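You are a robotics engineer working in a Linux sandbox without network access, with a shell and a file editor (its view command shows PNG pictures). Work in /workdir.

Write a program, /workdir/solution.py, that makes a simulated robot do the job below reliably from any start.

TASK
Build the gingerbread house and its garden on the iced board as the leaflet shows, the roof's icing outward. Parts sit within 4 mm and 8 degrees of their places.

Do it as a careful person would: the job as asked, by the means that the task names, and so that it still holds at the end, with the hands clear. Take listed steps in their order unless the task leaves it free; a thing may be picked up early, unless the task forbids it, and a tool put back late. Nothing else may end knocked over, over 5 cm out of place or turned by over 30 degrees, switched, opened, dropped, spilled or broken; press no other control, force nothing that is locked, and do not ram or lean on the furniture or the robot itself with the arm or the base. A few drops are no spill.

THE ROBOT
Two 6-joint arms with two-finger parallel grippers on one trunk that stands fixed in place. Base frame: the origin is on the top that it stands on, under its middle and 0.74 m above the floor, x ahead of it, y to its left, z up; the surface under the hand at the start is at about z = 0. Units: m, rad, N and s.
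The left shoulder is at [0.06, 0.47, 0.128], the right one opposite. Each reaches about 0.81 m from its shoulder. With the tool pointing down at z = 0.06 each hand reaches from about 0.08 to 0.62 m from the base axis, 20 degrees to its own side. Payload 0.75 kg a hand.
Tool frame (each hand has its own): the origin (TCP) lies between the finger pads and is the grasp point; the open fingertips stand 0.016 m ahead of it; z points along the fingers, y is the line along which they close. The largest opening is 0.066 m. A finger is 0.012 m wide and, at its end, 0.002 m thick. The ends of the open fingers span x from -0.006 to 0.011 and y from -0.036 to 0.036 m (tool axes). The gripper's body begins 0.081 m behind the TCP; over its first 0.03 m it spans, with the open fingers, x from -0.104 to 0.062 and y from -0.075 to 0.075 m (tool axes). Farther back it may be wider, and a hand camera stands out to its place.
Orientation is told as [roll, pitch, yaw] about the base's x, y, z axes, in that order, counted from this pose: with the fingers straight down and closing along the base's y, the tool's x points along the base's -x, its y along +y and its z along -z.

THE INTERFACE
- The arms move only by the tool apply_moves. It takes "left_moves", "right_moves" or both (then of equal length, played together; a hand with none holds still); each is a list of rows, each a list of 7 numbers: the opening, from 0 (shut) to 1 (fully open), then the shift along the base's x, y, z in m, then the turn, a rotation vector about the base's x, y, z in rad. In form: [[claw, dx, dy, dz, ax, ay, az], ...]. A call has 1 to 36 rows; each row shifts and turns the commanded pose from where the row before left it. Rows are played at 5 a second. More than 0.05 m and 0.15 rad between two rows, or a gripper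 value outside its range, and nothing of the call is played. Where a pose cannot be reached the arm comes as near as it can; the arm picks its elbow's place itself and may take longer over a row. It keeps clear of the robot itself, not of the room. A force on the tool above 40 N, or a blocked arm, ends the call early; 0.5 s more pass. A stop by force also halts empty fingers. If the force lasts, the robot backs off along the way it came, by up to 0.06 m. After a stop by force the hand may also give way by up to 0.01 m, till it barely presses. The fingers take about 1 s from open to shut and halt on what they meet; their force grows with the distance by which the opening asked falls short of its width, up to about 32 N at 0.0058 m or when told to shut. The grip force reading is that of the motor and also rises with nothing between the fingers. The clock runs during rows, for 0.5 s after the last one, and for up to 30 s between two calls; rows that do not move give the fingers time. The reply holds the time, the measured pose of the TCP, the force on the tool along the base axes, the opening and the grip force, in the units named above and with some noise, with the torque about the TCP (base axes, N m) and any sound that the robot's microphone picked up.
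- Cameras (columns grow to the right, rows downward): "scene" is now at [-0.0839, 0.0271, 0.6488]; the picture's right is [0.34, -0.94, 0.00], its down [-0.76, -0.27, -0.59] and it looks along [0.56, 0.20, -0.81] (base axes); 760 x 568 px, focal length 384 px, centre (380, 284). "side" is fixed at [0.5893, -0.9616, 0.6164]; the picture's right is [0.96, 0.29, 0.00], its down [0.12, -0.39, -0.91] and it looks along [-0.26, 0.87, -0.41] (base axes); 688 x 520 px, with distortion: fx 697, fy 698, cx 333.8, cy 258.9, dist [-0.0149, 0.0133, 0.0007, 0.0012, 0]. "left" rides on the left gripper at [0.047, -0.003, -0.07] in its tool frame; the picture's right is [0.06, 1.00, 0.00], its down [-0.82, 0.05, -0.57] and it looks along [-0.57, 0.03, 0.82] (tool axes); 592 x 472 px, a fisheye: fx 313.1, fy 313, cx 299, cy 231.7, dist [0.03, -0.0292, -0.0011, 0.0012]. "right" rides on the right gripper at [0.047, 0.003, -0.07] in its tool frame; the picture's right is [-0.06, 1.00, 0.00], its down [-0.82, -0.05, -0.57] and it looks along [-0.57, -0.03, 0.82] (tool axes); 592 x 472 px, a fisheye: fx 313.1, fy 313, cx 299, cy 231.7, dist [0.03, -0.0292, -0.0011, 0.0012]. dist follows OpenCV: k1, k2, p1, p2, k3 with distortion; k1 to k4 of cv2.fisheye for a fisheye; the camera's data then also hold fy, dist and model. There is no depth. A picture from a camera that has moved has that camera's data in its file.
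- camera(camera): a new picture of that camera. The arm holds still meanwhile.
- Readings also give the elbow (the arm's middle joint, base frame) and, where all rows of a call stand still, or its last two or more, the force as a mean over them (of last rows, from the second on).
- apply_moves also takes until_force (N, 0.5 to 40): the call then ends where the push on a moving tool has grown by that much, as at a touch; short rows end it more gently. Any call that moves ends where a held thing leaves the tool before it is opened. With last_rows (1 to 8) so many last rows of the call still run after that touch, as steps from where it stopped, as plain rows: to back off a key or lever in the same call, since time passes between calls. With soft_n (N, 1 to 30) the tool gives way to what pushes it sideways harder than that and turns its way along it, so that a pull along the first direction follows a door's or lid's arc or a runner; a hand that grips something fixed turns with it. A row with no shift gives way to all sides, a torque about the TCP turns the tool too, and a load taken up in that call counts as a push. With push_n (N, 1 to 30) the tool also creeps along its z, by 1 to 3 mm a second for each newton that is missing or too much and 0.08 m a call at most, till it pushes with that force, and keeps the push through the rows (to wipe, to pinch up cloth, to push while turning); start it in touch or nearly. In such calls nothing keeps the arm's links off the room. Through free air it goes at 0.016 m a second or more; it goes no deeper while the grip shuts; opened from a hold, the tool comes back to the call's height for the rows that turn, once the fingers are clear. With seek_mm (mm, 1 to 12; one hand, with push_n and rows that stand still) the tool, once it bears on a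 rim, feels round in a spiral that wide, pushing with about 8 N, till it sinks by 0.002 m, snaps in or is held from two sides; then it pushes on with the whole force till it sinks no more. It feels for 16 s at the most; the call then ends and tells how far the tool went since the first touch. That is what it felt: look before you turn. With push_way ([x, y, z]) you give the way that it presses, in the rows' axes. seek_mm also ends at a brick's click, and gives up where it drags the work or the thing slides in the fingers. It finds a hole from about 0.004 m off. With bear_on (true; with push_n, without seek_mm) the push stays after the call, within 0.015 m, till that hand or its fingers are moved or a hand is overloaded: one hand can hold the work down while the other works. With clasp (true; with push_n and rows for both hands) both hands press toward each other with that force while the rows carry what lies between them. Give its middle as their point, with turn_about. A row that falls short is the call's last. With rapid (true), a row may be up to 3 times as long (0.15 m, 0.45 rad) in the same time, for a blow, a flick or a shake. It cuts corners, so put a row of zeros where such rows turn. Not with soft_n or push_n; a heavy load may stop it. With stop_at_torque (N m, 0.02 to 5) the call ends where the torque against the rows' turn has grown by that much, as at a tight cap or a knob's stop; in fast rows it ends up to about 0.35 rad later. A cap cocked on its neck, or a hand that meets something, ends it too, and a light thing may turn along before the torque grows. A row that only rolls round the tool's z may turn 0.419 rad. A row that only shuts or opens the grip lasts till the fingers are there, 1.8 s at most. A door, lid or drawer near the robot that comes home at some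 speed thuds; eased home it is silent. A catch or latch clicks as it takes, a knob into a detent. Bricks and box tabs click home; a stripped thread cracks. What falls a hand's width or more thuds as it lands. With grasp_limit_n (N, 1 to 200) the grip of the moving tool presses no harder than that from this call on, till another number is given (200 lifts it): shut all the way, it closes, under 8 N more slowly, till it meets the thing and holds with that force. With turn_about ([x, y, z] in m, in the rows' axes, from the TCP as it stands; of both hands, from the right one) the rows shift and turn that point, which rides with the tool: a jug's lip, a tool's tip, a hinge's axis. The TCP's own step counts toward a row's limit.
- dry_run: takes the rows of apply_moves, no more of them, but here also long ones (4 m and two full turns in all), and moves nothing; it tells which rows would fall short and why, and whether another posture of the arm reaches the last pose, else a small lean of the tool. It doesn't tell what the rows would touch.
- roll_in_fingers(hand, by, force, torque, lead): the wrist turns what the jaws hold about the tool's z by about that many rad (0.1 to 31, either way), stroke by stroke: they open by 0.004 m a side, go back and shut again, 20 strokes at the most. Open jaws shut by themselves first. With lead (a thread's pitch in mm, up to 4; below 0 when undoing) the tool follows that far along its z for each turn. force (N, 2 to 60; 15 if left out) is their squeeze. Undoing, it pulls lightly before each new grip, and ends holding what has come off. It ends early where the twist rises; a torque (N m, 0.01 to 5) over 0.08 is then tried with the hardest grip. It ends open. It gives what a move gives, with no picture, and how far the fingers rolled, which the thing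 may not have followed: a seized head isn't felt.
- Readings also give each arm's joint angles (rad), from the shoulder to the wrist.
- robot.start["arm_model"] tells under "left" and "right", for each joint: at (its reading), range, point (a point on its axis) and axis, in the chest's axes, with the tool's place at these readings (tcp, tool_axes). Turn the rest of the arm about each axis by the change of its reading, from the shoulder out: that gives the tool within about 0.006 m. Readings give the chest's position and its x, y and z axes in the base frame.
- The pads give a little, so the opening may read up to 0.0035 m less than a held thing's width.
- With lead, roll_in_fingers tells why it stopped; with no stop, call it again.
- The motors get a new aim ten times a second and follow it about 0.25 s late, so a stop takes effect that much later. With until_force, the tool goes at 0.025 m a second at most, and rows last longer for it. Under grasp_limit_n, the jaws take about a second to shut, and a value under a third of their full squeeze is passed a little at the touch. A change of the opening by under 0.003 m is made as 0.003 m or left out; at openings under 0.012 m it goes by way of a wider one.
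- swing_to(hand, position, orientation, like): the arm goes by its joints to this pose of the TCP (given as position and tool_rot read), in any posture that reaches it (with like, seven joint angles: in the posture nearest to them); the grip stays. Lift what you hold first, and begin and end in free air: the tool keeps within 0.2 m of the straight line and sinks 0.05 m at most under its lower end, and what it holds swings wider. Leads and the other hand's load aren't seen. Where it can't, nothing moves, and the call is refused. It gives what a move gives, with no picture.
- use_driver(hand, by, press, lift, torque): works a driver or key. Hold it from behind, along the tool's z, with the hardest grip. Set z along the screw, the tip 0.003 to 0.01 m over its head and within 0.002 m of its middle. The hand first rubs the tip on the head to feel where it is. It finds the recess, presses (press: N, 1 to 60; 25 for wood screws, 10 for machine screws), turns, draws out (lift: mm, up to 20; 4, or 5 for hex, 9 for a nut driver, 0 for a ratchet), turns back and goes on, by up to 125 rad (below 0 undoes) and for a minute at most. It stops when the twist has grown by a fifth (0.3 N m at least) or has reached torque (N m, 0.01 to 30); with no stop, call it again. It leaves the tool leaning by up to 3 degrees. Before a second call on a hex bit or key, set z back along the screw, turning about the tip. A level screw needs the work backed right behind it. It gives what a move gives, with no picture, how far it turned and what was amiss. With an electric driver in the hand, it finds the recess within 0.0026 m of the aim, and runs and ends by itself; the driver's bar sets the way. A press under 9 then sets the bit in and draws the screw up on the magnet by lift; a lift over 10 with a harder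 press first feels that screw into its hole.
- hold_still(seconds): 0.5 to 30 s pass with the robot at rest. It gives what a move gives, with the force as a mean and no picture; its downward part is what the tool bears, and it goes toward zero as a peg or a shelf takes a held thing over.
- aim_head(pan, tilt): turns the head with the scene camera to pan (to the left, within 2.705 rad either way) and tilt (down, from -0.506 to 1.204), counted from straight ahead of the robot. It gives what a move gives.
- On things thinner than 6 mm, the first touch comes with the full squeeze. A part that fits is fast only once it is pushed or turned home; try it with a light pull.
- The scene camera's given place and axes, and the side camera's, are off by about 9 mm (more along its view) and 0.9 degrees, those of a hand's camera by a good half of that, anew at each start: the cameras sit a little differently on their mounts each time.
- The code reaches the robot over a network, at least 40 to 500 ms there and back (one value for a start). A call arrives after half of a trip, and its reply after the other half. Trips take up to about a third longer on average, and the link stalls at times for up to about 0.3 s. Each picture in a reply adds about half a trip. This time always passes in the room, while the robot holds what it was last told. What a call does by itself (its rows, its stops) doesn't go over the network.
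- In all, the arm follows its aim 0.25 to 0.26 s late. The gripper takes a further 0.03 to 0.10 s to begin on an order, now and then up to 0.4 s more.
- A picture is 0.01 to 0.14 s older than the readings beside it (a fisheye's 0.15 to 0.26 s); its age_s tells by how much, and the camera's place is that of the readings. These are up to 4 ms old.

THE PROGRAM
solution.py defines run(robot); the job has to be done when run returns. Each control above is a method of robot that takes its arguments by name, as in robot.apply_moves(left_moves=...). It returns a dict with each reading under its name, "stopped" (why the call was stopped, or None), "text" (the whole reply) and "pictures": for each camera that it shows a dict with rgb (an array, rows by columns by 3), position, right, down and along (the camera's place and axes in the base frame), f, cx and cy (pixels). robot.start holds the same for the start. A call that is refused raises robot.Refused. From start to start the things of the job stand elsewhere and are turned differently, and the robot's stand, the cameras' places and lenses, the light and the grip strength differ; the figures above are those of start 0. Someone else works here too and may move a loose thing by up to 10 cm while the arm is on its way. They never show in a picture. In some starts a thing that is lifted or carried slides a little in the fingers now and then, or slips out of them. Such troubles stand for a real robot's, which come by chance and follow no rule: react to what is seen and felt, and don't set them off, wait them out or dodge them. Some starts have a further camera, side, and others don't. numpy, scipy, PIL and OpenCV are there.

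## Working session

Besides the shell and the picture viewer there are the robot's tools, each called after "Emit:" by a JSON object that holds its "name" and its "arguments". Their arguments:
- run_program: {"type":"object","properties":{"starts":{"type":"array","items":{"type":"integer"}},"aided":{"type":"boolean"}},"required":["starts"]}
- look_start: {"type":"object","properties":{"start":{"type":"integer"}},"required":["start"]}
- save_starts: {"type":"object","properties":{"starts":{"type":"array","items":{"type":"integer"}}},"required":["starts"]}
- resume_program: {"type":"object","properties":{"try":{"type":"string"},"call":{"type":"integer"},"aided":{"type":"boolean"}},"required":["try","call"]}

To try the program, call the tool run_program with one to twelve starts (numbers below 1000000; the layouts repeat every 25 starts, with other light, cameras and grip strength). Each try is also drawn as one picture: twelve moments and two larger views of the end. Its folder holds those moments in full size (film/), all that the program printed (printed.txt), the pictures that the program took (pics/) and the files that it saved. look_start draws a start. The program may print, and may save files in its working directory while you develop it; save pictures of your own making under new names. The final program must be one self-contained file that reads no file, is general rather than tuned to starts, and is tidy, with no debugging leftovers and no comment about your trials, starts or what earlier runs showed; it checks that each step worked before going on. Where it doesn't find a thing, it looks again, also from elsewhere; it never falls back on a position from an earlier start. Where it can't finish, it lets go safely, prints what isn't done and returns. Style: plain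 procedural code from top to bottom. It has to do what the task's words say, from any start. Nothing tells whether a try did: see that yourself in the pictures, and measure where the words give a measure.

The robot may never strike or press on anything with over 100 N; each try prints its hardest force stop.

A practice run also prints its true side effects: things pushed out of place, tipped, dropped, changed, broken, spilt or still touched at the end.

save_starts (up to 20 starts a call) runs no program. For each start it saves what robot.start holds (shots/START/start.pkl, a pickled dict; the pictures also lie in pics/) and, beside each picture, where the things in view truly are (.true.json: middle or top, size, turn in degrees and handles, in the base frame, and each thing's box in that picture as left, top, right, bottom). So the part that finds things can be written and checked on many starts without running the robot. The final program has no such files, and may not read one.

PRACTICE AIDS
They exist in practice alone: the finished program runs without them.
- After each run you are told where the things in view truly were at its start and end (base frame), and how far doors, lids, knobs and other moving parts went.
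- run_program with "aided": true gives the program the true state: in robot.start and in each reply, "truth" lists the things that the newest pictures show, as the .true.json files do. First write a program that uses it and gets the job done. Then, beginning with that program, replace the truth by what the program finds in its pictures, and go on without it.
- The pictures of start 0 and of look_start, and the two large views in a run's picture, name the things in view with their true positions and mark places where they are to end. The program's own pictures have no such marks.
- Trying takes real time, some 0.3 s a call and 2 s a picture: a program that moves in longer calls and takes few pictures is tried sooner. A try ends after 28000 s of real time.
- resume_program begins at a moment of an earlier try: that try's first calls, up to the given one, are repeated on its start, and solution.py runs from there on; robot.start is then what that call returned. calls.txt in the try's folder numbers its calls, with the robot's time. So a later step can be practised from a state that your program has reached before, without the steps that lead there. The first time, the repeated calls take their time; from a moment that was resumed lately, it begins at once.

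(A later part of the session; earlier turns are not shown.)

```bash
cd /workdir && sed -n 571,648p runs/029_start5478/log.txt | cut -c1-190; sed -n 691,724p runs/029_start5478/log.txt | cut -c1-190; cat sv.py
```

```text
[365] === CK 365 take pointed tree half left grip [  0.    0.   64.  173.9   0.   46.6] cost 1.1 t 943
[366] travel left [214.6  42.3 277.8] err [ 2.8  2.4 -1.5 -0.1  0.4  0.1] cpu 0.0
[367]   sight 367l tray ok 296/0.58s6 296/0.58s6 296/0.58s6 296/0.58s6 [ 1.  -3.6 -0.2 -0.2 -0.  -0.7] 
[367]   sight 367l pointed tree half ok 86/0.88s3 [ 0.4  0.4  0.3 -0.1 -0.  -0.1] eye-17,-22,31
[368] travel right [ 299.7 -299.6  266.8] err [ 0.3  0.4  3.2 -0.4 -0.1  0.2] cpu 0.0
[370] travel left [385.  -77.9 107.9] err [-2.8 -1.3 -1.1 -0.2 -0.1 -0.3] cpu 0.1
[371]   sight 371l tray ok 210/0.59s9 210/0.59s9 209/0.59s9 208/0.58s9 [-0.6 -3.7  0.3 -0.3 -0.  -0.4] 
[371]   sight 371l pointed tree half ok 57/0.89s1 [-0.2 -0.1 -0.   0.3 -0.  -0. ] eye-1,1,18
[372]    glide l err [ 1.1  0.6  0.9 -0.   0.2 -0.1] F [-10.4, 14.6, -2.1]
[373]    glide l err [-0.3  0.8 -0.8  0.3 -0.2  0.3] F [-9.9, 15.3, -0.5]
[374]   sight 374l tray ok 178/0.57s2 178/0.57s2 178/0.57s2 177/0.57s2 [ 0.1 -0.5 -0.1 -0.  -0.1 -0.1] 
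[374]   sight 374l pointed tree half ok 52/0.91s1 [ 0.1 -0.1 -0.1  0.1 -0.  -0. ] eye0,0,15
[375]    closed 0.0041 33.1
[376] === CK 376 set_down pointed tree half left q [-0.5  0.4  1.6 -0.2  1.6 -0.4] t 966
[379] travel left [361.6 273.1 153. ] err [-0.4 -0.8  1.2  0.   0.1  0. ] cpu 0.3
[380] travel right [270.2 173.  175.6] err [-0.8 -3.8  2.4  0.5 -0.8  0.1] cpu 0.1
[381]   sight 381r board ok 163/0.87s1 [ 1.4 -0.3 -0.6 -0.1 -0.1 -0.1] 
[381]   sight 381r pointed tree half ok 79/0.78s3 81/0.80s4 79/0.78s4 75/0.74s4 [ 0.9 -0.8  0.5 -0.6  0.4  0.4] eye14,12,12
[382] travel right [275.  175.6 231.5] err [ 0.2  0.2  0.8 -0.1  0.1 -0.1] cpu 0.0
[383]   sight 383r board ok 140/0.84s1 [ 0.6 -0.7 -0.5 -0.1 -0.1 -0. ] 
[383]   sight 383r pointed tree half ok 61/0.73s1 62/0.75s2 62/0.75s2 60/0.73s2 [ 0.2  0.3  0.1 -0.1  0.1  0.2] eye12,11,20
[384]    glide l err [ 1.1  0.1  0.1 -0.2 -0.1  0.1] F [2.2, -0.5, 4.2]
[385]    glide l err [ 0.1  0.2 -0.8  0.3 -0.  -0.1] F [-8.5, 3.5, -1.6]
[386]   sight 386l board ok 91/0.65s1 91/0.65s1 91/0.65s1 91/0.65s1 [ 0.2  0.6 -0.3  0.1 -0.   0.1] 
[386]   sight 386l pointed tree half NO 17/0.53s-1 eye0,0,15
[387]    glide l err [-1.2  0.2  0.6  0.2  0.3  0. ] F [2.5, -0.2, 3.4]
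[388]   sight 388r board ok 124/0.81s0 124/0.81s1 124/0.81s1 124/0.81s1 [ 0.1  0.   0.  -0.  -0.  -0. ] 
[388]   sight 388r pointed tree half ok 62/0.85s4 [-0.1  0.1 -0.1 -0.1 -0.1  0.2] eye12,11,22
[389]    glide l err [ 0.1  0.2 -0.5 -0.1 -0.  -0. ] F [0.5, -0.7, 1.9]
[390]    glide l err [ 0.4 -0.1 -0.3 -0.1 -0.  -0. ] F [11.9, -5.6, -1.2]
[391]    glide l* err [ 0.2  0.7 -0.1  0.1 -0.   0.1] F [0.9, -1.1, 2.6]
[392]    glide l* err [-1.3  0.  -1.   0.2 -0.1  0.1] F [1.6, -0.2, 4.1]
[393]    glide l* err [-0.3 -0.2  0.5  0.1 -0.2  0.3] F [-3.1, 1.6, 5.0]
[394]   sight 394r board ok 120/0.82s0 [-0.1  0.  -0.  -0.   0.  -0. ] 
[394]   sight 394r pointed tree half ok 37/0.93s1 [-0.1  0.1  0.3 -0.  -0.1  0.1] eye12,11,27
[394] INSERT pointed tree half True [-0.4 -0.1  0.8  0.1 -0.3  0.4]
[395]    glide l err [-0.3 -0.3 -0.6  0.  -0.2  0.1] F [8.8, -2.9, -2.9]
[396]    glide l err [ 0.1  0.1 -0.3 -0.1  0.1 -0.1] F [10.5, -4.9, -1.9]
[397]   sight 397r board ok 117/0.80s0 117/0.80s0 117/0.80s0 117/0.80s0 [ 0.1  0.  -0.   0.  -0.  -0. ] 
[397]   sight 397r pointed tree half ok 38/0.90s2 [ 0.2 -0.1  0.2 -0.1 -0.3 -0. ] eye12,11,27
[399]    glide l err [-0.5  0.1  0.7  0.2 -0.2  0. ] F [-8.9, 4.3, -2.7]
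[400]   sight 400l board ok 72/0.86s1 [ 0.3  0.1 -0.1  0.  -0.   0. ] 
[400]   sight 400l pointed tree half ok 71/0.74s1 [ 0.2 -0.3  0.4 -1.  -0.4 -0.7] eye-1,0,18
[401]   sight 401r board ok 125/0.81s0 126/0.81s0 125/0.81s0 125/0.81s0 [ 0.   0.1  0.   0.  -0.  -0. ] 
[401]   sight 401r pointed tree half ok 61/0.91s2 [ 0.  -0.1  0.5  0.   0.6  0.1] eye12,11,27
[401] RESULT pointed tree half  [ 0.3 -0.3  0.8] 1.2 true 
[401] === CK 401 take pointed tree half right grip [  0.   0.  64.   0. 140.   0.] cost 0.9 t 1026
[402] travel right [ 380.2 -179.6  113.7] err [-3.9  3.8 -1.3 -0.6  0.2  0.2] cpu 0.1
[403]   sight 403r tray ok 153/0.63s5 155/0.64s5 155/0.64s5 155/0.64s5 [ 1.5 -1.4  0.3 -0.1 -0.1 -0.3] 
[403]   sight 403r pointed tree half NO 9/0.12s-1 9/0.12s-1 9/0.12s-1 9/0.12s-1 eye-4,-4,15
[404] travel right [ 348.8 -198.4  165.2] err [-1.4 -4.5  1.3  0.7 -0.4 -0.2] cpu 0.0
[405]   sight 405r tray ok 176/0.58s2 176/0.58s2 176/0.58s2 178/0.59s2 [ 0.6 -1.   0.  -0.1 -0.  -0.1] 
[405]   sight 405r pointed tree half NO 12/0.16s-1 12/0.16s-1 12/0.16s-1 13/0.18s-1 eye-1,-5,22
[406] travel right [ 324.8 -235.2  232.5] err [ 0.2 -0.3  3.4 -0.2 -0.2  0.3] cpu 0.0
[407]   sight 407r tray ok 260/0.70s2 261/0.70s2 261/0.70s2 260/0.70s2 [ 0.6 -0.8 -0.4 -0.1 -0.  -0. ] 
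[407]   sight 407r pointed tree half NO 17/0.21s-1 17/0.21s-1 17/0.21s-1 18/0.23s-1 eye3,-10,28
[408] travel right [ 326.4 -236.8  151.9] err [ 0.8  0.3 -0.8  0.3 -0.  -0.1] cpu 0.0
[409]   sight 409r tray NO 173/0.50s-1 173/0.50s-1 173/0.50s-1 174/0.50s-1 
[409]   sight 409r pointed tree half NO 22/0.23s-1 20/0.21s-1 20/0.21s-1 20/0.21s-1 eye4,-11,19
[409] PRINT pointed tree half: it isn't where it was
[409] === CK 409 find_again pointed tree half on tray t 1050
[410]   sight 410r tray ok 163/0.63s1 163/0.63s1 167/0.65s1 172/0.67s1 [ 0.8 -0.1 -0.1 -0.  -0.  -0. ] 
[410]   sight 410r pointed tree half NO 20/0.20s-1 20/0.20s-1 20/0.20s-1 20/0.20s-1 eye4,-11,19
[411] travel right [ 382.9 -227.4  139.8] err [-2.9 -0.3 -1.1 -0.4 -0.4  0. ] cpu 0.0
[412]   sight 412r tray ok 181/0.85s1 [ 0.4 -0.3  0.2 -0.1 -0.  -0. ] 
[412]   sight 412r pointed tree half NO 7/0.10s-1 8/0.11s-1 7/0.10s-1 6/0.09s-1 eye4,-3,19
[413] travel right [ 418.2 -205.5  102.9] err [ 0.5  0.1 -0.4  0.3 -0.2 -0. ] cpu 0.0
[414]   sight 414r tray ok 205/0.96s1 [ 0.6  0.1 -0.1  0.1 -0.1 -0. ] 
[414]   sight 414r pointed tree half NO 30/0.39s-1 34/0.44s-1 35/0.45s-1 34/0.44s-1 eye1,3,16
[415] travel right [ 411.  -181.7  175.1] err [-0.6 -0.1  0.1  0.1  0.  -0.1] cpu 0.0
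[416]   sight 416r tray ok 213/0.71s3 213/0.71s3 213/0.71s3 213/0.71s3 [-0.3 -1.3  0.5 -0.1  0.1 -0. ] 
[416]   sight 416r pointed tree half NO 31/0.38s-1 30/0.39s-1 30/0.38s-1 30/0.38s-1 eye-3,4,22
[417] travel right [ 443.  -271.9  258.4] err [ 1.2  0.9  2.2 -0.2  0.1  0. ] cpu 0.0
[419] travel right [ 336.2 -126.3  104.8] err [ 1.3 -0.8 -1.9  0.1  0.5  0.1] cpu 0.1
[420]   sight 420r pointed tree half ok 77/0.91s6 [-1.9 -1.4 -4.7  0.8 -0.2 -0.4] eye-11,-7,13
[421] travel right [ 398.8 -182.8  109.7] err [ 0.4 -6.  -0.9  0.3  0.2  0.6] cpu 0.1
[422]   sight 422r pointed tree half ok 69/0.92s1 [-0.2  0.7  0.2 -0.1 -0.1 -0. ] eye-1,3,16
[422] FALLEN 418 pointed tree half True [ 377.6 -187.4   51.4   13.1  -12.6  -86.8] None
[456] === CK 456 take gingerbread man left grip [  2.    0.   45.4   0.  150.    0. ] cost 0.6 t 1162
[457] travel right [ 301.6 -299.6  269.9] err [-1.6  0.4  0.1 -0.1 -0.5 -0.4] cpu 0.1
[458] travel left [361.2  -8.9 220.1] err [-1.2  1.7  4.5 -0.8 -0.1 -0.1] cpu 0.2
[459]   sight 459l tray ok 264/0.72s1 [-0.9 -0.9 -0.4 -0.1  0.1 -0.1] 
[459]   sight 459l gingerbread man NO 12/0.20s-1 12/0.20s-1 13/0.22s-1 11/0.19s-1 eye-9,10,29
[460] travel left [368.6  93.5 279.5] err [ 2.3  0.2 -1.4 -0.   0.2 -0.2] cpu 0.0
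[461]   sight 461l tray ok 287/0.74s2 [-0.8 -0.7 -0.8 -0.1  0.1 -0. ] 
[461]   sight 461l gingerbread man NO 16/0.28s-1 17/0.30s-1 16/0.28s-1 17/0.30s-1 eye-21,11,34
[462] travel left [410.8 116.5 238. ] err [-0.1 -0.8 -1.7  0.2  0.  -0. ] cpu 0.0
[463]   sight 463l tray ok 272/0.73s1 [-0.2 -0.6 -0.2 -0.  -0.  -0. ] 
[463]   sight 463l gingerbread man NO 11/0.17s-1 9/0.15s-1 10/0.16s-1 11/0.17s-1 eye-25,15,30
[464] travel left [404.6 161.  195.9] err [ 0.   1.8  1.5 -0.   0.   0.1] cpu 0.0
[465]   sight 465l tray ok 262/0.71s1 262/0.71s1 262/0.71s1 262/0.71s1 [-0.7 -0.6 -1.1 -0.   0.1 -0.1] 
[465]   sight 465l gingerbread man NO 12/0.18s-1 12/0.18s-1 13/0.19s-1 13/0.19s-1 eye-30,15,24
[465] PRINT gingerbread man: it isn't where it was
[465] === CK 465 find_again gingerbread man on tray t 1182
[466] travel right [ 337.6 -118.5  130.5] err [-0.   1.2 -4.2 -0.4 -0.3 -0.3] cpu 0.0
[467]   sight 467r tray ok 211/0.81s1 [ 0.8  0.1  0.2  0.1 -0.1 -0. ] 
[467]   sight 467r gingerbread man NO 15/0.23s-1 14/0.22s-1 15/0.23s-1 16/0.24s-1 eye0,6,19
[468] travel right [238.6 -97.1 229.7] err [ 2.5  1.2 -0.9 -0.4  0.4  0.1] cpu 0.0
[469]   sight 469r tray ok 255/0.81s0 [ 0.3  0.7  0.3  0.1 -0.  -0.1] 
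[469]   sight 469r gingerbread man NO 6/0.09s-1 6/0.09s-1 6/0.09s-1 7/0.11s-1 eye0,-9,27
[470] travel right [ 255.7 -129.8  134.9] err [ 2.4  2.2  2.8 -0.5  0.1 -0.4] cpu 0.0
[471]   sight 471r tray ok 134/0.80s5 [-1.2  0.1  0.2  0.1  0.1 -0.1] 
[471]   sight 471r gingerbread man NO 6/0.10s-1 6/0.10s-1 6/0.10s-1 6/0.10s-1 eye7,-6,17
[472] travel right [ 223.  -169.4  167.4] err [ 0.2  0.2 -0.5 -0.2 -0.1 -0. ] cpu 0.0
[473]   sight 473r tray ok 171/0.70s2 168/0.69s2 168/0.69s2 168/0.69s2 [-0.9  0.8  0.5  0.1  0.1  0.1] 
[473]   sight 473r gingerbread man NO 5/0.08s-1 6/0.10s-1 6/0.10s-1 6/0.10s-1 eye10,-8,21
[474] travel right [ 209.1 -228.3  291.9] err [-0.8 -2.1  0.2 -0.1  0.4 -0.1] cpu 0.0
[476] travel right [249.9 -65.4 102. ] err [ 1.  -7.7 -6.6 -1.1 -1.   0.8] cpu 0.0
[477]   sight 477r gingerbread man ok 53/0.78s42 58/0.85s50 58/0.85s50 58/0.85s51 [-0.6  0.5 -9.7  1.7 -7.  -3.5] eye-8,-6,13
[479] travel right [ 327.9 -115.2  106.1] err [-3.6  1.3  0.6 -0.2 -0.2  0.5] cpu 0.1
[480]   sight 480r gingerbread man ok 62/0.78s5 61/0.77s7 61/0.77s7 60/0.76s7 [ 1.  -0.1 -1.6 -0.7  0.4 -0.2] eye0,9,14
[480] FALLEN 475 gingerbread man True [ 284.4 -106.2   46.4   13.2  -13.2  -86.4] None
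# sv.py run k cols call[:thing[,thing]][@size] ...   overlays of fits, cropped around the first thing
from dv import *
n=sys.argv[1]; cols=int(sys.argv[2]); ims=[]
for a in sys.argv[3:]:
    a,_,size=a.partition('@'); c,_,names=a.partition(':'); v=load(n,int(c)); fs=[]
    things=[(load_of(world.arms[0]) or load_of(world.arms[1])) if x=='h' else world.board if x=='b' else world.tray if x=='t' else world.rack if x=='r' else world.parts[int(x)] for x in names.split(',') if x]
    for t in things:
        DEV.fits=[]; sight(v,t); fs.append(max(DEV.fits,key=lambda e:e.count*e.share))
    if size:
        m=pixels(v,apply(where(things[0]),things[0].shape.surface)); m=(m.min(0)+m.max(0))/2; r=int(size)/2; m=np.clip(m,r,(592-r,472-r))
        crop=(m[0]-r,m[1]-r,m[0]+r,m[1]+r); ims.append(draw(v,fs,400/int(size),crop))
    else: ims.append(draw(v,fs,1))
tile(ims,cols)
```

```bash
cd /workdir && grep -n "tray \|=== CK" runs/029_start5478/log.txt | awk -F: '$1<600' | cut -c1-150 | grep -v "side wall\|gable\|roof"; ls runs/029_start5478/film
```

```text
11:[10]   discover 10r tray True 648/0.81 649/0.80 264/0.33 651/0.81 [ 349.  -145.5    0.    -0.    -0.   -88.8]
16:[13]   sight 13l tray ok 218/0.83s4 [-4.8  6.4  1.2 -0.  -0.1  3.5] 
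21:[16]   sight 16l tray NO 0/0.00s-1 0/0.00s-1 0/0.00s-1 0/0.00s-1 
26:[19]   sight 19l tray ok 365/0.91s2 [-0.3  0.7 -0.  -0.  -0.   0.1] 
31:[22]   sight 22l tray NO 0/0.00s-1 0/0.00s-1 0/0.00s-1 0/0.00s-1 
36:[24]   sight 24l tray ok 326/0.94s1 [ 0.   0.5  0.2 -0.  -0.   0.1] 
41:[27]   sight 27l tray NO 0/0.00s-1 0/0.00s-1 0/0.00s-1 0/0.00s-1 
47:[30]   sight 30r tray ok 726/0.85s2 [ 0.8 -1.1  1.   0.  -0.1 -0.1] 
52:[33]   sight 33r tray NO 44/1.00s-1 44/1.00s-1 44/1.00s-1 44/1.00s-1 
57:[37]   sight 37r tray ok 677/0.88s0 [ 0.5 -0.1  0.2  0.   0.  -0. ] 
62:[40]   sight 40r tray ok 215/0.78s3 [-0.5  0.2 -0.5  0.   0.   0. ] 
67:[42]   sight 42r tray ok 699/0.85s0 [-0.2 -0.1  0.   0.  -0.  -0. ] 
72:[45]   sight 45r tray ok 308/0.83s2 [-0.2  0.1 -0.4  0.   0.   0. ] 
77:[46]   sight 6l tray ok 397/0.86s1 [ 0.4  1.3  0.1 -0.1 -0.  -0.2] 
81:[46]   sight 8l tray NO 0/0.00s-1 0/0.00s-1 0/0.00s-1 0/0.00s-1 
85:[46]   sight 10r tray ok 659/0.82s1 [ 0.5 -0.1  0.6 -0.1 -0.   0.1] 
89:[46]   sight 13l tray ok 217/0.83s3 [ 0.4 -0.7  1.4  0.  -0.1 -0. ] 
93:[46]   sight 16l tray NO 0/0.00s-1 0/0.00s-1 0/0.00s-1 0/0.00s-1 
97:[46]   sight 19l tray ok 364/0.91s1 [-0.1  0.3 -0.1 -0.   0.   0. ] 
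101:[46]   sight 22l tray NO 0/0.00s-1 0/0.00s-1 0/0.00s-1 0/0.00s-1 
105:[46]   sight 24l tray ok 326/0.94s1 [-0.   0.5  0.4  0.  -0.1  0.1] 
109:[46]   sight 27l tray NO 0/0.00s-1 0/0.00s-1 0/0.00s-1 0/0.00s-1 
113:[46]   sight 30r tray ok 725/0.85s2 [ 0.8 -0.8  0.8 -0.  -0.1 -0.1] 
117:[46]   sight 33r tray ok 45/1.00s2 [-0.2  0.1 -0.8 -0.   0.1  0. ] 
121:[46]   sight 37r tray ok 677/0.88s1 [ 0.5 -0.1  0.1  0.   0.   0. ] 
125:[46]   sight 40r tray ok 215/0.78s2 [-0.2  0.1 -0.2  0.   0.   0. ] 
129:[46]   sight 42r tray ok 699/0.85s0 [-0.1 -0.   0.   0.  -0.   0. ] 
133:[46]   sight 45r tray ok 308/0.83s2 [-0.1  0.  -0.3  0.   0.   0. ] 
163:[47] tray [ 342.3 -147.1    0.2   -0.     0.   -86.3]
167:[47] === CK 47 surveyed t 215
438:[259] === CK 259 take candy stick left grip [-3.   0.  58.2  0.  60.   0. ] cost 2.4 t 713
440:[261]   sight 261l tray ok 601/0.88s6 [ 0.3 -1.5  1.2 -0.1 -0.1 -0.1] 
443:[264]   sight 264l tray ok 233/0.75s7 [ 0.  -1.   1.5  0.  -0.  -0.1] 
449:[269]   sight 269l tray ok 133/0.69s2 134/0.70s2 133/0.69s2 133/0.69s2 [-0.4 -0.2  0.3  0.   0.   0. ] 
452:[271] === CK 271 set_down candy stick left q [-1.   0.1  1.8  0.5  1.  -1.2] t 737
480:[291] === CK 291 take lower tree half left grip [  -0.     0.    27.9   -0.  -150.    -0. ] cost 0.9 t 778
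483:[294]   sight 294l tray ok 538/0.90s3 [-0.6 -0.4  0.8 -0.  -0.  -0. ] 
486:[297]   sight 297l tray ok 293/0.86s2 [-1.1 -0.6 -0.1 -0.1  0.1 -0.1] 
490:[300]   sight 300l tray ok 206/0.76s1 [-0.2 -0.3  0.1 -0.  -0.  -0. ] 
493:[302] === CK 302 set_down lower tree half left q [-0.3  0.1  2.2 -0.7  0.8 -1.4] t 798
525:[328] === CK 328 take lower tree half right grip [ -1.    0.   31.8 178.5   0.   23.5] cost 0.8 t 861
527:[330]   sight 330r tray ok 398/0.90s1 [-0.6  0.8  0.4  0.1  0.1 -0.1] 
530:[334]   sight 334r tray ok 231/0.81s1 [ 0.9  0.7  0.1  0.1 -0.1 -0. ] 
536:[339]   sight 339r tray ok 156/0.79s1 [ 0.2  0.2 -0.1  0.  -0.   0.1] 
539:[341] === CK 341 set_down lower tree half right q [1.  0.8 0.9 0.2 1.2 2.5] t 886
571:[365] === CK 365 take pointed tree half left grip [  0.    0.   64.  173.9   0.   46.6] cost 1.1 t 943
573:[367]   sight 367l tray ok 296/0.58s6 296/0.58s6 296/0.58s6 296/0.58s6 [ 1.  -3.6 -0.2 -0.2 -0.  -0.7] 
577:[371]   sight 371l tray ok 210/0.59s9 210/0.59s9 209/0.59s9 208/0.58s9 [-0.6 -3.7  0.3 -0.3 -0.  -0.4] 
581:[374]   sight 374l tray ok 178/0.57s2 178/0.57s2 178/0.57s2 177/0.57s2 [ 0.1 -0.5 -0.1 -0.  -0.1 -0.1] 
584:[376] === CK 376 set_down pointed tree half left q [-0.5  0.4  1.6 -0.2  1.6 -0.4] t 966
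00_0s.png
01_54s.png
02_101s.png
03_154s.png
04_254s.png
05_352s.png
06_447s.png
07_628s.png
08_869s.png
09_1074s.png
10_1263s.png
11_1473s.png
```

```bash
cd /workdir && sed -n 525,571p runs/029_start5478/log.txt | cut -c1-170; sed -n 336,346p runs/029_start5478/calls.txt | cut -c1-250; python3 sv.py 029_start5478 3 330:t 334:t 339:t 367:t 371:t 403:t
```

```text
[328] === CK 328 take lower tree half right grip [ -1.    0.   31.8 178.5   0.   23.5] cost 0.8 t 861
[329] travel right [ 349.9 -177.1  148.9] err [ 1.3 -0.4 -2.2  0.3  0.4 -0.2] cpu 0.0
[330]   sight 330r tray ok 398/0.90s1 [-0.6  0.8  0.4  0.1  0.1 -0.1] 
[330]   sight 330r lower tree half ok 61/0.90s1 [-0.2  0.1  0.1  0.2  0.1 -0. ] eye2,-3,20
[333] travel right [ 346.2 -206.9   99.5] err [ 0.7  0.2 -2.  -0.1 -0.  -0.1] cpu 0.1
[334]   sight 334r tray ok 231/0.81s1 [ 0.9  0.7  0.1  0.1 -0.1 -0. ] 
[334]   sight 334r lower tree half ok 82/0.87s0 [ 0.  -0.2  0.1 -0.   0.   0. ] eye0,0,16
[335]    glide r err [-1.2 -0.2 -0.2 -0.1  0.   0.2] F [0.6, -0.7, 4.2]
[336]    glide r err [-0.7  2.5  0.6 -0.1 -0.1  0.1] F [0.5, -1.5, 4.1]
[337]    glide r err [-0.6 -0.1  1.8  0.3  0.1 -0.3] F [8.6, 5.5, -3.6]
[338]    glide r err [ 1.  -1.  -0.3 -0.   0.1  0.1] F [9.5, 7.0, -2.9]
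[339]   sight 339r tray ok 156/0.79s1 [ 0.2  0.2 -0.1  0.  -0.   0.1] 
[339]   sight 339r lower tree half ok 50/0.78s3 [ 0.1 -0.2 -0.1  0.  -0.   0.1] eye1,0,11
[340]    closed 0.0044 32.8
[341] === CK 341 set_down lower tree half right q [1.  0.8 0.9 0.2 1.2 2.5] t 886
[343] travel right [354.9  53.2  73.9] err [ 1.8 -0.5  0.4 -0.1  0.   0.1] cpu 0.1
[344] travel left [240.8 105.5 134.8] err [-0.2  0.4 -1.9  0.  -0.1 -0.3] cpu 0.2
[345]   sight 345l board ok 147/0.95s5 [ 0.3 -1.2  0.5 -0.1 -0.  -0.2] 
[345]   sight 345l lower tree half ok 60/0.87s1 [-0.8  0.3  0.4  0.1  0.2 -0.1] eye5,20,10
[346] travel left [269.2 134.8 183.8] err [-0.9 -3.   2.1  0.3 -0.  -0.1] cpu 0.0
[347]   sight 347l board ok 172/0.80s1 173/0.80s1 173/0.80s1 173/0.80s1 [-0.5 -0.7  0.1 -0.1  0.1 -0. ] 
[347]   sight 347l lower tree half ok 57/1.00s1 [ 0.2  0.3 -0.1 -0.1  0.  -0. ] eye7,14,21
[348]    glide r err [-2.5 -2.3  1.   0.2  0.3 -0.3] F [10.0, 15.7, -2.3]
[349]    glide r err [-0.8  0.8 -2.1 -0.   0.   0.1] F [0.4, 1.8, 3.0]
[350]   sight 350r board ok 99/0.98s5 [ 1.  -0.9 -0.3  0.  -0.   0.1] 
[350]   sight 350r lower tree half ok 25/0.76s7 [-0.7  0.  -0.4  0.  -0.1  0.1] eye1,0,11
[351]    glide r err [ 1.1 -0.8  1.1  0.  -0.3  0. ] F [-4.4, -10.2, 1.1]
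[352]   sight 352l board ok 157/0.76s1 157/0.76s1 157/0.76s1 157/0.76s1 [-0.   0.1  0.2  0.   0.   0. ] 
[352]   sight 352l lower tree half ok 23/0.70s2 23/0.70s14 24/0.73s14 24/0.73s17 [-0.  -0.1 -0.2 -0.2  0.4  0.1] eye10,11,23
[353]    glide r err [ 0.3 -0.   1.7 -0.1  0.  -0. ] F [8.7, 15.2, -3.5]
[354]    glide r err [-1.2  1.7 -2.5  0.2  0.1  0. ] F [-5.4, -7.2, 0.4]
[355]    glide r err [-0.9  0.5 -1.   0.3  0.3  0. ] F [-7.2, -11.8, 0.3]
[356]    glide r* err [-2.3  0.  -2.7  0.1  0.4 -0.1] F [2.1, 1.0, 5.6]
[357]    glide r* err [-4.3 -3.4 -1.7 -0.1  0.3 -0.4] F [10.4, 15.0, -2.5]
[358]    glide r* err [-0.4 -1.2 -1.7 -0.3 -0.1 -0.1] F [-6.5, -10.5, 0.6]
[359]    glide r* err [-1.  -0.8 -2.  -0.1  0.2 -0.5] F [-8.8, -14.1, 0.3]
[360]    glide r* err [-0.3 -1.1 -0.1 -0.1  0.3 -0.1] F [-9.2, -15.6, 1.2]
[361]   sight 361l board ok 151/0.75s1 151/0.75s1 151/0.75s1 151/0.75s1 [ 0.1 -0.1  0.1 -0.  -0.   0. ] 
[361]   sight 361l lower tree half ok 20/0.87s2 [-0.6  0.2 -0.9 -0.   1.   0. ] eye7,14,24
[361] INSERT lower tree half True [-0.9 -1.  -1.  -0.1  1.3 -0. ]
[363]    glide r err [-0.5  0.9 -0.5 -0.1 -0.3 -0.1] F [1.2, 2.7, -5.2]
[364]   sight 364r board ok 96/0.93s2 [ 0.1 -0.3  0.1  0.1 -0.   0. ] 
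[364]   sight 364r lower tree half ok 108/0.86s2 [ 0.2  0.2 -0.8  0.3  0.6  0.1] eye0,0,15
[365]   sight 365l board ok 163/0.79s1 163/0.79s1 163/0.79s1 163/0.79s1 [ 0.1 -0.   0.1  0.  -0.   0. ] 
[365]   sight 365l lower tree half ok 68/0.94s4 [-0.1 -0.1  0.8 -0.2  0.2 -0. ] eye7,14,24
[365] RESULT lower tree half  [-0.4  0.   0.1] 0.7 true 
[365] === CK 365 take pointed tree half left grip [  0.    0.   64.  173.9   0.   46.6] cost 1.1 t 943
336 756.7 s apply_moves
337 758.0 s apply_moves
338 759.3 s apply_moves
339 759.4 s camera
340 760.9 s apply_moves
341 764.0 s apply_moves
342 768.8 s apply_moves
343 770.5 s apply_moves
344 778.5 s apply_moves
345 778.6 s camera
346 782.2 s apply_moves
[0]   sight 330r tray ok 398/0.90s1 [-0.6  0.8  0.4  0.1  0.1 -0.1] 
[0]   sight 334r tray ok 231/0.81s1 [ 0.9  0.7  0.1  0.1 -0.1 -0. ] 
[0]   sight 339r tray ok 153/0.77s1 [ 0.2  0.2 -0.1  0.  -0.1  0.1] 
[0]   sight 367l tray ok 296/0.58s6 296/0.58s6 296/0.58s6 296/0.58s6 [ 1.  -3.6 -0.2 -0.2 -0.  -0.7] 
[0]   sight 371l tray ok 208/0.58s9 210/0.59s9 210/0.59s9 210/0.59s9 [-0.6 -3.7  0.3 -0.3 -0.  -0.4] 
[0]   sight 403r tray ok 154/0.63s5 154/0.63s5 155/0.64s5 155/0.64s5 [ 1.5 -1.4  0.3 -0.1 -0.1 -0.3] 
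```

View /workdir/v/a.png

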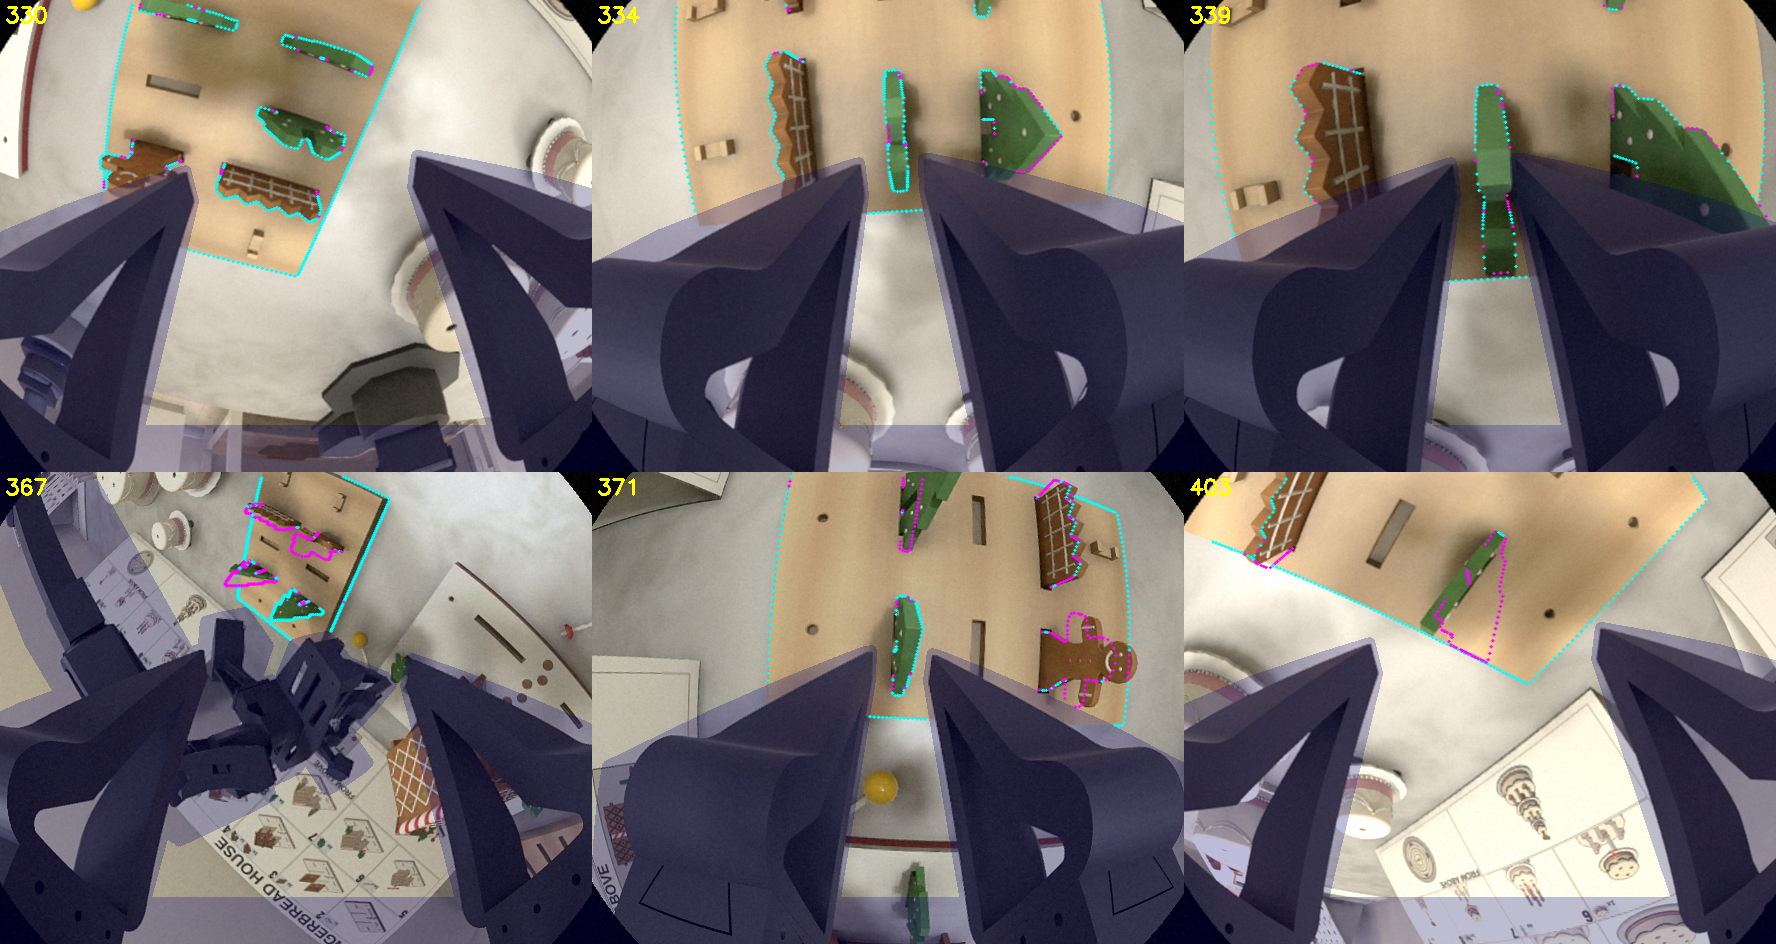

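```bash
cd /workdir && cat src/e_motion.py; cat dv.py | head -60
```

```text
# ---------------------------------------------------------------- keeping clear

MARGIN = 0.02                                       # room to keep on a way through free air
WIDEST = 0.066
BACK_WALL = 0.68
STAND = np.vstack([tube((0, 0, 0), (0, 0, 0.75), 0.055)]
                  + [tube((*place[:2], 0), (*place[:2], top), radius) for place in SHOULDER.values()
                     for top, radius in ((0.025, 0.11), (0.17, 0.07))])
OTHER_JOBS = box_surface((150, 600), (-600, -290), (0, 90), 15)


def to_limits(q):
    return np.minimum(q - JOINT_LOW, JOINT_HIGH - q)


def reach(arm, tool, near=None, spare=0.0):
    """The joint angles that bring a hand to a pose, with so much to spare before their limits, or None."""
    q = inverse(arm.name, tool @ inv(arm.local), near)
    return q if q is not None and to_limits(q - arm.offsets).min() > spare else None


def arm_surface(arm, q, gap):
    elbow, _, tool = links(arm.name, q)
    return np.vstack([apply(tool, hand_surface(round(gap / MM))[0]), tube(SHOULDER[arm.name], elbow[:3, 3], 0.06),
                      tube(apply(elbow, (0, 0, -0.04)), apply(elbow, (0, 0, FOREARM + 0.03)), 0.042)])


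def scenery(but=(), more=()):
    """A search tree over the surfaces of everything that a hand must keep clear of."""
    surfaces = [apply(where(thing), thing.shape.surface) for thing in solids(but)]
    return cKDTree(np.vstack([STAND, OTHER_JOBS, *surfaces, *more]), leafsize=32, balanced_tree=False)


def scenery_for(arm, coming=()):
    """The same with the other arm as it stands, and in the postures that it will come to."""
    postures = [q for q in (arm.other.q, *coming) if q is not None]
    return scenery([load_of(arm)], [arm_surface(arm.other, q, arm.other.gap) for q in postures])


def gap_to_link(points, a, b):
    link = (b - a)[:, None]
    along = np.clip(((points - a[:, None]) * link).sum(-1) / (link * link).sum(-1), 0, 1)
    return norm(points - a[:, None] - along[..., None] * link, axis=-1)


def room_at(points, tree, farthest):
    """How far points are from the scenery, the table, the room's walls and the space around the robot's neck."""
    x, y, z = np.moveaxis(points, -1, 0)
    return np.min([tree.query(points, distance_upper_bound=farthest)[0], z - world.floor, world.side_wall - y,
                   BACK_WALL - x, np.maximum(x, abs(y) - 0.2)], 0)


def room(arm, path, gap, tree, load=None):
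    """For each posture, how far the arm stays from all else; load is (shape, pose in the hand)."""
    local, needs = hand_surface(round(gap / MM))
    if load:
        cargo = apply(load[1], load[0].surface[::1 + len(load[0].surface) // 300])
        local, needs = np.vstack([local, cargo]), np.r_[needs, np.zeros(len(cargo))]
    elbows, wrists, tools = np.array([links(arm.name, q) for q in path]).transpose(1, 0, 2, 3)
    points = local @ tools[:, :3, :3].transpose(0, 2, 1) + tools[:, None, :3, 3]
    elbows, wrists = elbows[:, :3, 3], wrists[:, :3, 3]
    far = points[:, norm(local + WRIST_TO_TCP * UP, axis=1) > 0.1][:, ::3]
    own = np.minimum(gap_to_link(far, elbows, wrists) - 0.02,
                     gap_to_link(far, elbows, 0 * elbows + SHOULDER[arm.name]) - 0.06)
    forearm = wrists[:, None] + np.linspace(0, 1, 12)[:, None] * (elbows - wrists)[:, None]
    waist, shoulder, elbow = np.array(path)[:, :3].T
    heel = SHOULDER[arm.name][1] + 0.3 * np.sin(shoulder) * np.sin(waist)
    ahead = UPPER_ARM * np.sin(shoulder + UPPER_BEND) + FOREARM * np.sin(shoulder + elbow)
    column = np.maximum(norm(points[..., :2] - SHOULDER[arm.name][:2], axis=-1) - 0.114, points[..., 2] - 0.13)
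    return np.min([own.min(1), column.min(1), (room_at(points, tree, 0.04) - needs).min(1),
                   room_at(forearm, tree, 0.08).min(1) - 0.045, world.side_wall - heel - 0.03, ahead - 0.08],
                  0).clip(max=0.03)


def held(arm):
    part = load_of(arm)
    return part and (part.shape, part.local)


def between(arm, a, b, step):
    """Postures from a to b, with no part of the hand going farther than step from one to the next."""
    lever = max(0.25, norm(forward(arm.name, a)[:3, 3] - SHOULDER[arm.name]))
    length = norm((b - a) * (lever, lever, 0.4, 0.2, 0.25, 0.15))
    return list(np.linspace(a, b, 2 + int(length / step))[1:])


def route(arm, goal, gap, margin=MARGIN):
    """The corners of a way through free air to a posture, or None; it may begin back along the way the arm came."""
    tree, load, ends = scenery_for(arm), held(arm), np.array([arm.q, goal])
    tight = room(arm, ends, gap, tree, load) - 0.002

    def is_free(a, b):
        path = np.array(between(arm, a, b, 0.015))
        needed = np.minimum((tight + 0.03 * norm(path[:, None] - ends, axis=2)).min(1), margin)
        return all((room(arm, path[k::4], gap, tree, load) >= needed[k::4]).all() for k in range(min(4, len(path))))

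    if is_free(*ends):
        return [goal]
    branches = [[[arm.q]], [[goal]]]
    for corner in arm.trail[::-1]:
        if is_free(branches[0][-1][-1], corner):
            branches[0].append(branches[0][-1] + [corner])
    for k in range(240):
        side = k % 2
        branch = branches[side][0 if k < 6 else RANDOM.integers(len(branches[side]))]
        if k < 6:
            corner = reach(arm, shift(z=0.05 * (1 + k // 2)) @ forward(arm.name, branch[-1]), branch[-1])
        else:
            toward = RANDOM.uniform(0, 0.6, 6) * (ends[1 - side] - branch[-1]) * RANDOM.integers(2)
            corner = branch[-1] + toward + RANDOM.normal((0, -0.25, 0, 0, 0.1, 0), 0.2) * RANDOM.uniform(0.2, 1.2)
            corner = np.clip(corner, JOINT_LOW + arm.offsets, JOINT_HIGH + arm.offsets)
        if corner is None or not is_free(branch[-1], corner):
            continue
        branches[side].append(branch + [corner])
        for facing in branches[1 - side][:-4:-1]:
            if is_free(corner, facing[-1]):
                way = branch + [corner] + facing[::-1]
                return (way[::-1] if side else way)[1:]
    return route(arm, goal, gap, 0.6 * MARGIN) if margin == MARGIN else None


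# ---------------------------------------------------------------- moving the arms
# Friction keeps each joint short of its command by a play, on whichever side it came from, and its weight adds
# a sag.  Commands are led by both, and both are learnt from the readings after each free move.

PLAY = np.array([2, 10, 6.5, 2, 2.5, 2.5]) / 1000
SAG = np.array([0, -13, -7.5, 0, 0, 0]) / 1000


def burden(q):
    """By what factor the arm's weight scales each joint's sag and play in a posture."""
    lever = UPPER_ARM * np.sin(q[1] + UPPER_BEND) + 0.75 * FOREARM * np.sin(q[1] + q[2])
    return np.array([1, max(lever / 0.275, 0.45), 1, 1, 1, 1])


def take_readings(reply):
    world.reply = reply
    for arm in world.arms:
        note_joints(arm, joint_reading(reply, arm.name))
        arm.gap = reply[arm.name + "_finger_gap"]


def start_afresh(arm):
    """Command an arm to where it was last read, and forget what was learnt of its sag and play."""
    position, rotation, angles = (world.reply[f"{arm.name}_{key}"] for key in ("position", "tool_rot", "joint angles"))
    with suppress(world.robot.Refused):
        world.robot.swing_to(hand=arm.name, position=position, orientation=rotation, like=angles)
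    arm.aim, arm.sent, arm.sag, arm.play = arm.reading, forward(arm.name, arm.reading), SAG, PLAY


def command(arm, aims, openings, **options):
    """Play joint commands and gaps as rows."""
    rows = []
    for arm.aim, arm.opening in zip(aims, openings):
        tool = forward(arm.name, arm.aim)
        step = np.r_[tool[:3, 3] - arm.sent[:3, 3], to_vector(tool @ inv(arm.sent))[3:]]
        count = 1 + int(max(norm(step[:3]) / 0.049, norm(step[3:]) / 0.149))
        step = np.round(step / count, 4)
        rows += [[float(np.clip(arm.opening / WIDEST, 0, 1)), *map(float, step)]] * count
        arm.sent[:3, 3] += count * step[:3]
        arm.sent[:3, :3] = from_vector(count * step)[:3, :3] @ arm.sent[:3, :3]
    for first in range(0, len(rows), 36):
        reply = world.robot.apply_moves(**{arm.name + "_moves": rows[first:first + 36]}, **options)
        take_readings(reply)
        if "out of reach" in reply["text"]:
            arm.refused.append(arm.q)
        elif not reply["stopped"]:
            continue
        start_afresh(arm)
        raise Trouble(f"the {arm.name} arm was stopped: {reply['stopped'] or 'out of reach'}")


def follow(arm, path, openings=None, rest=1, touching=False):
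    """Move along postures, one to a row."""
    openings = list(np.broadcast_to(arm.opening if openings is None else openings, len(path)))
    lead, last, aims = arm.aim - arm.reading, arm.q, []
    start, sides = arm.reading, np.zeros(6)
    for q in path:
        moves = abs(q - last) > 0.0006
        sides, last = np.where(moves, np.sign(q - last), sides), np.where(moves, q, last)
        lead = np.where(sides == 0, lead, (arm.sag + sides * arm.play) * burden(q))
        if not aims:
            aims.append(arm.reading + lead)
        aims.append(last - arm.offsets + lead)
    command(arm, aims + aims[-1:] * rest, openings[:1] + openings + openings[-1:] * rest)
    miss = np.where(sides == 0, 0, arm.aim - arm.reading - lead) / burden(arm.q)
    miss[3::2] -= (miss[3] - miss[5]) / 2 * np.cos(arm.q[4]) ** 2 * np.array([1, -1])     # opposite rolls cancel
    if abs(miss).max() > 0.2:
        start_afresh(arm)
        raise Trouble(f"the {arm.name} arm didn't follow")
    if not touching:
        turned = (sides * arm.sides < 0) & (norm(arm.reading - start) < 0.15)
        arm.play = np.clip(arm.play + turned * sides * miss / 4, 0.3 * PLAY, 1.6 * PLAY)
        arm.sag = np.clip(arm.sag + miss * np.where(turned, 0.75, 1), SAG - 0.035, SAG + 0.035)
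    arm.sides = np.where(sides == 0, arm.sides, sides)


def lines(arm, tools, step, start=None):
    """Postures along straight lines through tool poses, or None where they leave the arm's reach."""
    path = [arm.q if start is None else start]
    for tool in tools:
        begin = forward(arm.name, path[-1]) @ arm.local
        move = to_vector(inv(begin) @ tool)
        for share in np.linspace(0, 1, 2 + int(max(norm(move[:3]), 0.25 * norm(move[3:])) / step))[1:]:
            path.append(reach(arm, begin @ from_vector(share * move), path[-1], -0.06))
            if path[-1] is None:
                return None
    return path[1:]


def glide(arm, *tools, step=0.01, **options):
    """Move the hand in straight lines through tool poses."""
    path = lines(arm, tools, step)
    if path is None:
        raise Trouble(f"the {arm.name} hand can't get there in a straight line")
    follow(arm, path, **options)


def settle(arm, tool, within, tries=3):
    """Move the hand straight to a pose, and again till it rests near enough to it."""
    for _ in range(tries):
        distance, angle = apart(where(arm), tool)
        if max(distance, 0.08 * angle) < within:
            break
        glide(arm, tool)


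def set_gap(arm, gap, rows=3):
    command(arm, [arm.aim] * rows, [gap] * rows)


def set_squeeze(arm, newtons):
    command(arm, [arm.aim] * 2, [arm.opening] * 2, grasp_limit_n=newtons)


def travel(arm, goal, gap=None):
    """Go to a posture through free air; the other arm makes way if its hand is empty."""
    gap, other = arm.opening if gap is None else gap, arm.other
    if goal is None:
        raise NoWay(f"the {arm.name} hand can't reach that far")
    widest, load = max(gap, arm.gap), held(arm)
    points = arm_surface(arm, goal, widest)
    if load:
        points = np.vstack([points, apply(forward(arm.name, goal) @ load[1], load[0].surface)])
    movable = not load_of(other) and goal is not arm.home and norm(other.q - other.home) > 0.1
    crowded = movable and cKDTree(arm_surface(other, other.q, other.gap)).query(points)[0].min() < 0.05
    corners = None if crowded else route(arm, goal, widest)
    if corners is None and movable:
        travel(other, other.home)
        corners = route(arm, goal, widest)
    if corners is None:
        raise NoWay(f"there is no free way for the {arm.name} arm")
    path, arm.trail = [], [arm.q] + corners
    for a, b in zip(arm.trail, corners):
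        path += between(arm, a, b, 0.03 if load_of(arm) else 0.04)
        path.append(b)
    if len(path) > 5 and room(arm, [goal], gap, scenery_for(arm), held(arm))[0] < 0.028:
        follow(arm, path[:-3], gap)
        path = path[-3:]
    follow(arm, path, gap)
# load src + dev tail offline
import glob,pickle,json,sys,os
import numpy as np
RESUME=None
for _f in sorted(glob.glob('/workdir/src/*.py'))+['/workdir/tail.py']: exec(compile(open(_f).read().replace('share=found.mean())','share=found.mean(), outline=outline, misfit=misfit, found=found, swell=swell)'),_f,'exec'))
DEV.log=sys.stdout
from PIL import Image
def rd(n): return glob.glob(f'/workdir/runs/{n}' if '_' in str(n) else f'/workdir/runs/{int(n):03d}_*')[0]
def calls(n): return sorted(int(os.path.basename(f)[:-4]) for f in glob.glob(rd(n)+'/st/*.pkl'))
def picfile(n,call):
    f=f'{rd(n)}/st/{call}.png'
    return f if os.path.exists(f) else [f for f in sorted(glob.glob(rd(n)+'/pics/*t.png')) if '/000_' not in f][calls(n).index(call)]
def load(n,call):
    v=restore(f'{rd(n)}/st/{call}.pkl')
    v.rgb=np.asarray(Image.open(picfile(n,call)).convert('RGB'),np.float32)
    mask_hands(v,where(v.arm),v.gap); return v
def bgr(v,g=0.8): return (255*(np.clip(v.rgb[:,:,::-1],0,255)/255.)**g).astype(np.uint8)
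def tile(ims,cols,path='/workdir/v/a.png'):
    h=max(i.shape[0] for i in ims); w=max(i.shape[1] for i in ims)
    ims=[cv2.copyMakeBorder(i,0,h-i.shape[0],0,w-i.shape[1],cv2.BORDER_CONSTANT) for i in ims]
    while len(ims)%cols: ims.append(ims[0]*0)
    cv2.imwrite(path,np.vstack([np.hstack(ims[i:i+cols]) for i in range(0,len(ims),cols)]))
def draw(v,fits,k=2,crop=None):
    im=bgr(v); im[v.hidden>0]=im[v.hidden>0]//4*3+np.uint8([30,0,0]); im=cv2.resize(im,None,fx=k,fy=k,interpolation=cv2.INTER_CUBIC)
    for f in fits:
        if not hasattr(f,'outline'): continue
        for s,ok in zip(f.outline.spots,f.found): cv2.circle(im,tuple(np.int32((s+.5)*k*4-2)),4,(255,255,0) if ok else (255,0,255),-1,cv2.LINE_AA,2)
    if crop: im=im[int(crop[1]*k):int(crop[3]*k),int(crop[0]*k):int(crop[2]*k)]
    cv2.putText(im,str(v.call),(5,22),0,0.7,(0,255,255),2)
    return im
class Fake:
    def __init__(s,n): s.start=pickle.load(open(f'/workdir/shots/{n}/start.pkl','rb'))
    def swing_to(s,**k): pass
    Refused=KeyError

def survey_views(n,last):
    vs=[load(n,c) for c in calls(n) if c<=last]
    restore(f'{rd(n)}/st/{vs[-1].call}.pkl')
    for v in vs: v.arm=world.arms[v.arm.name=='right']; recall(v)
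    return vs
```

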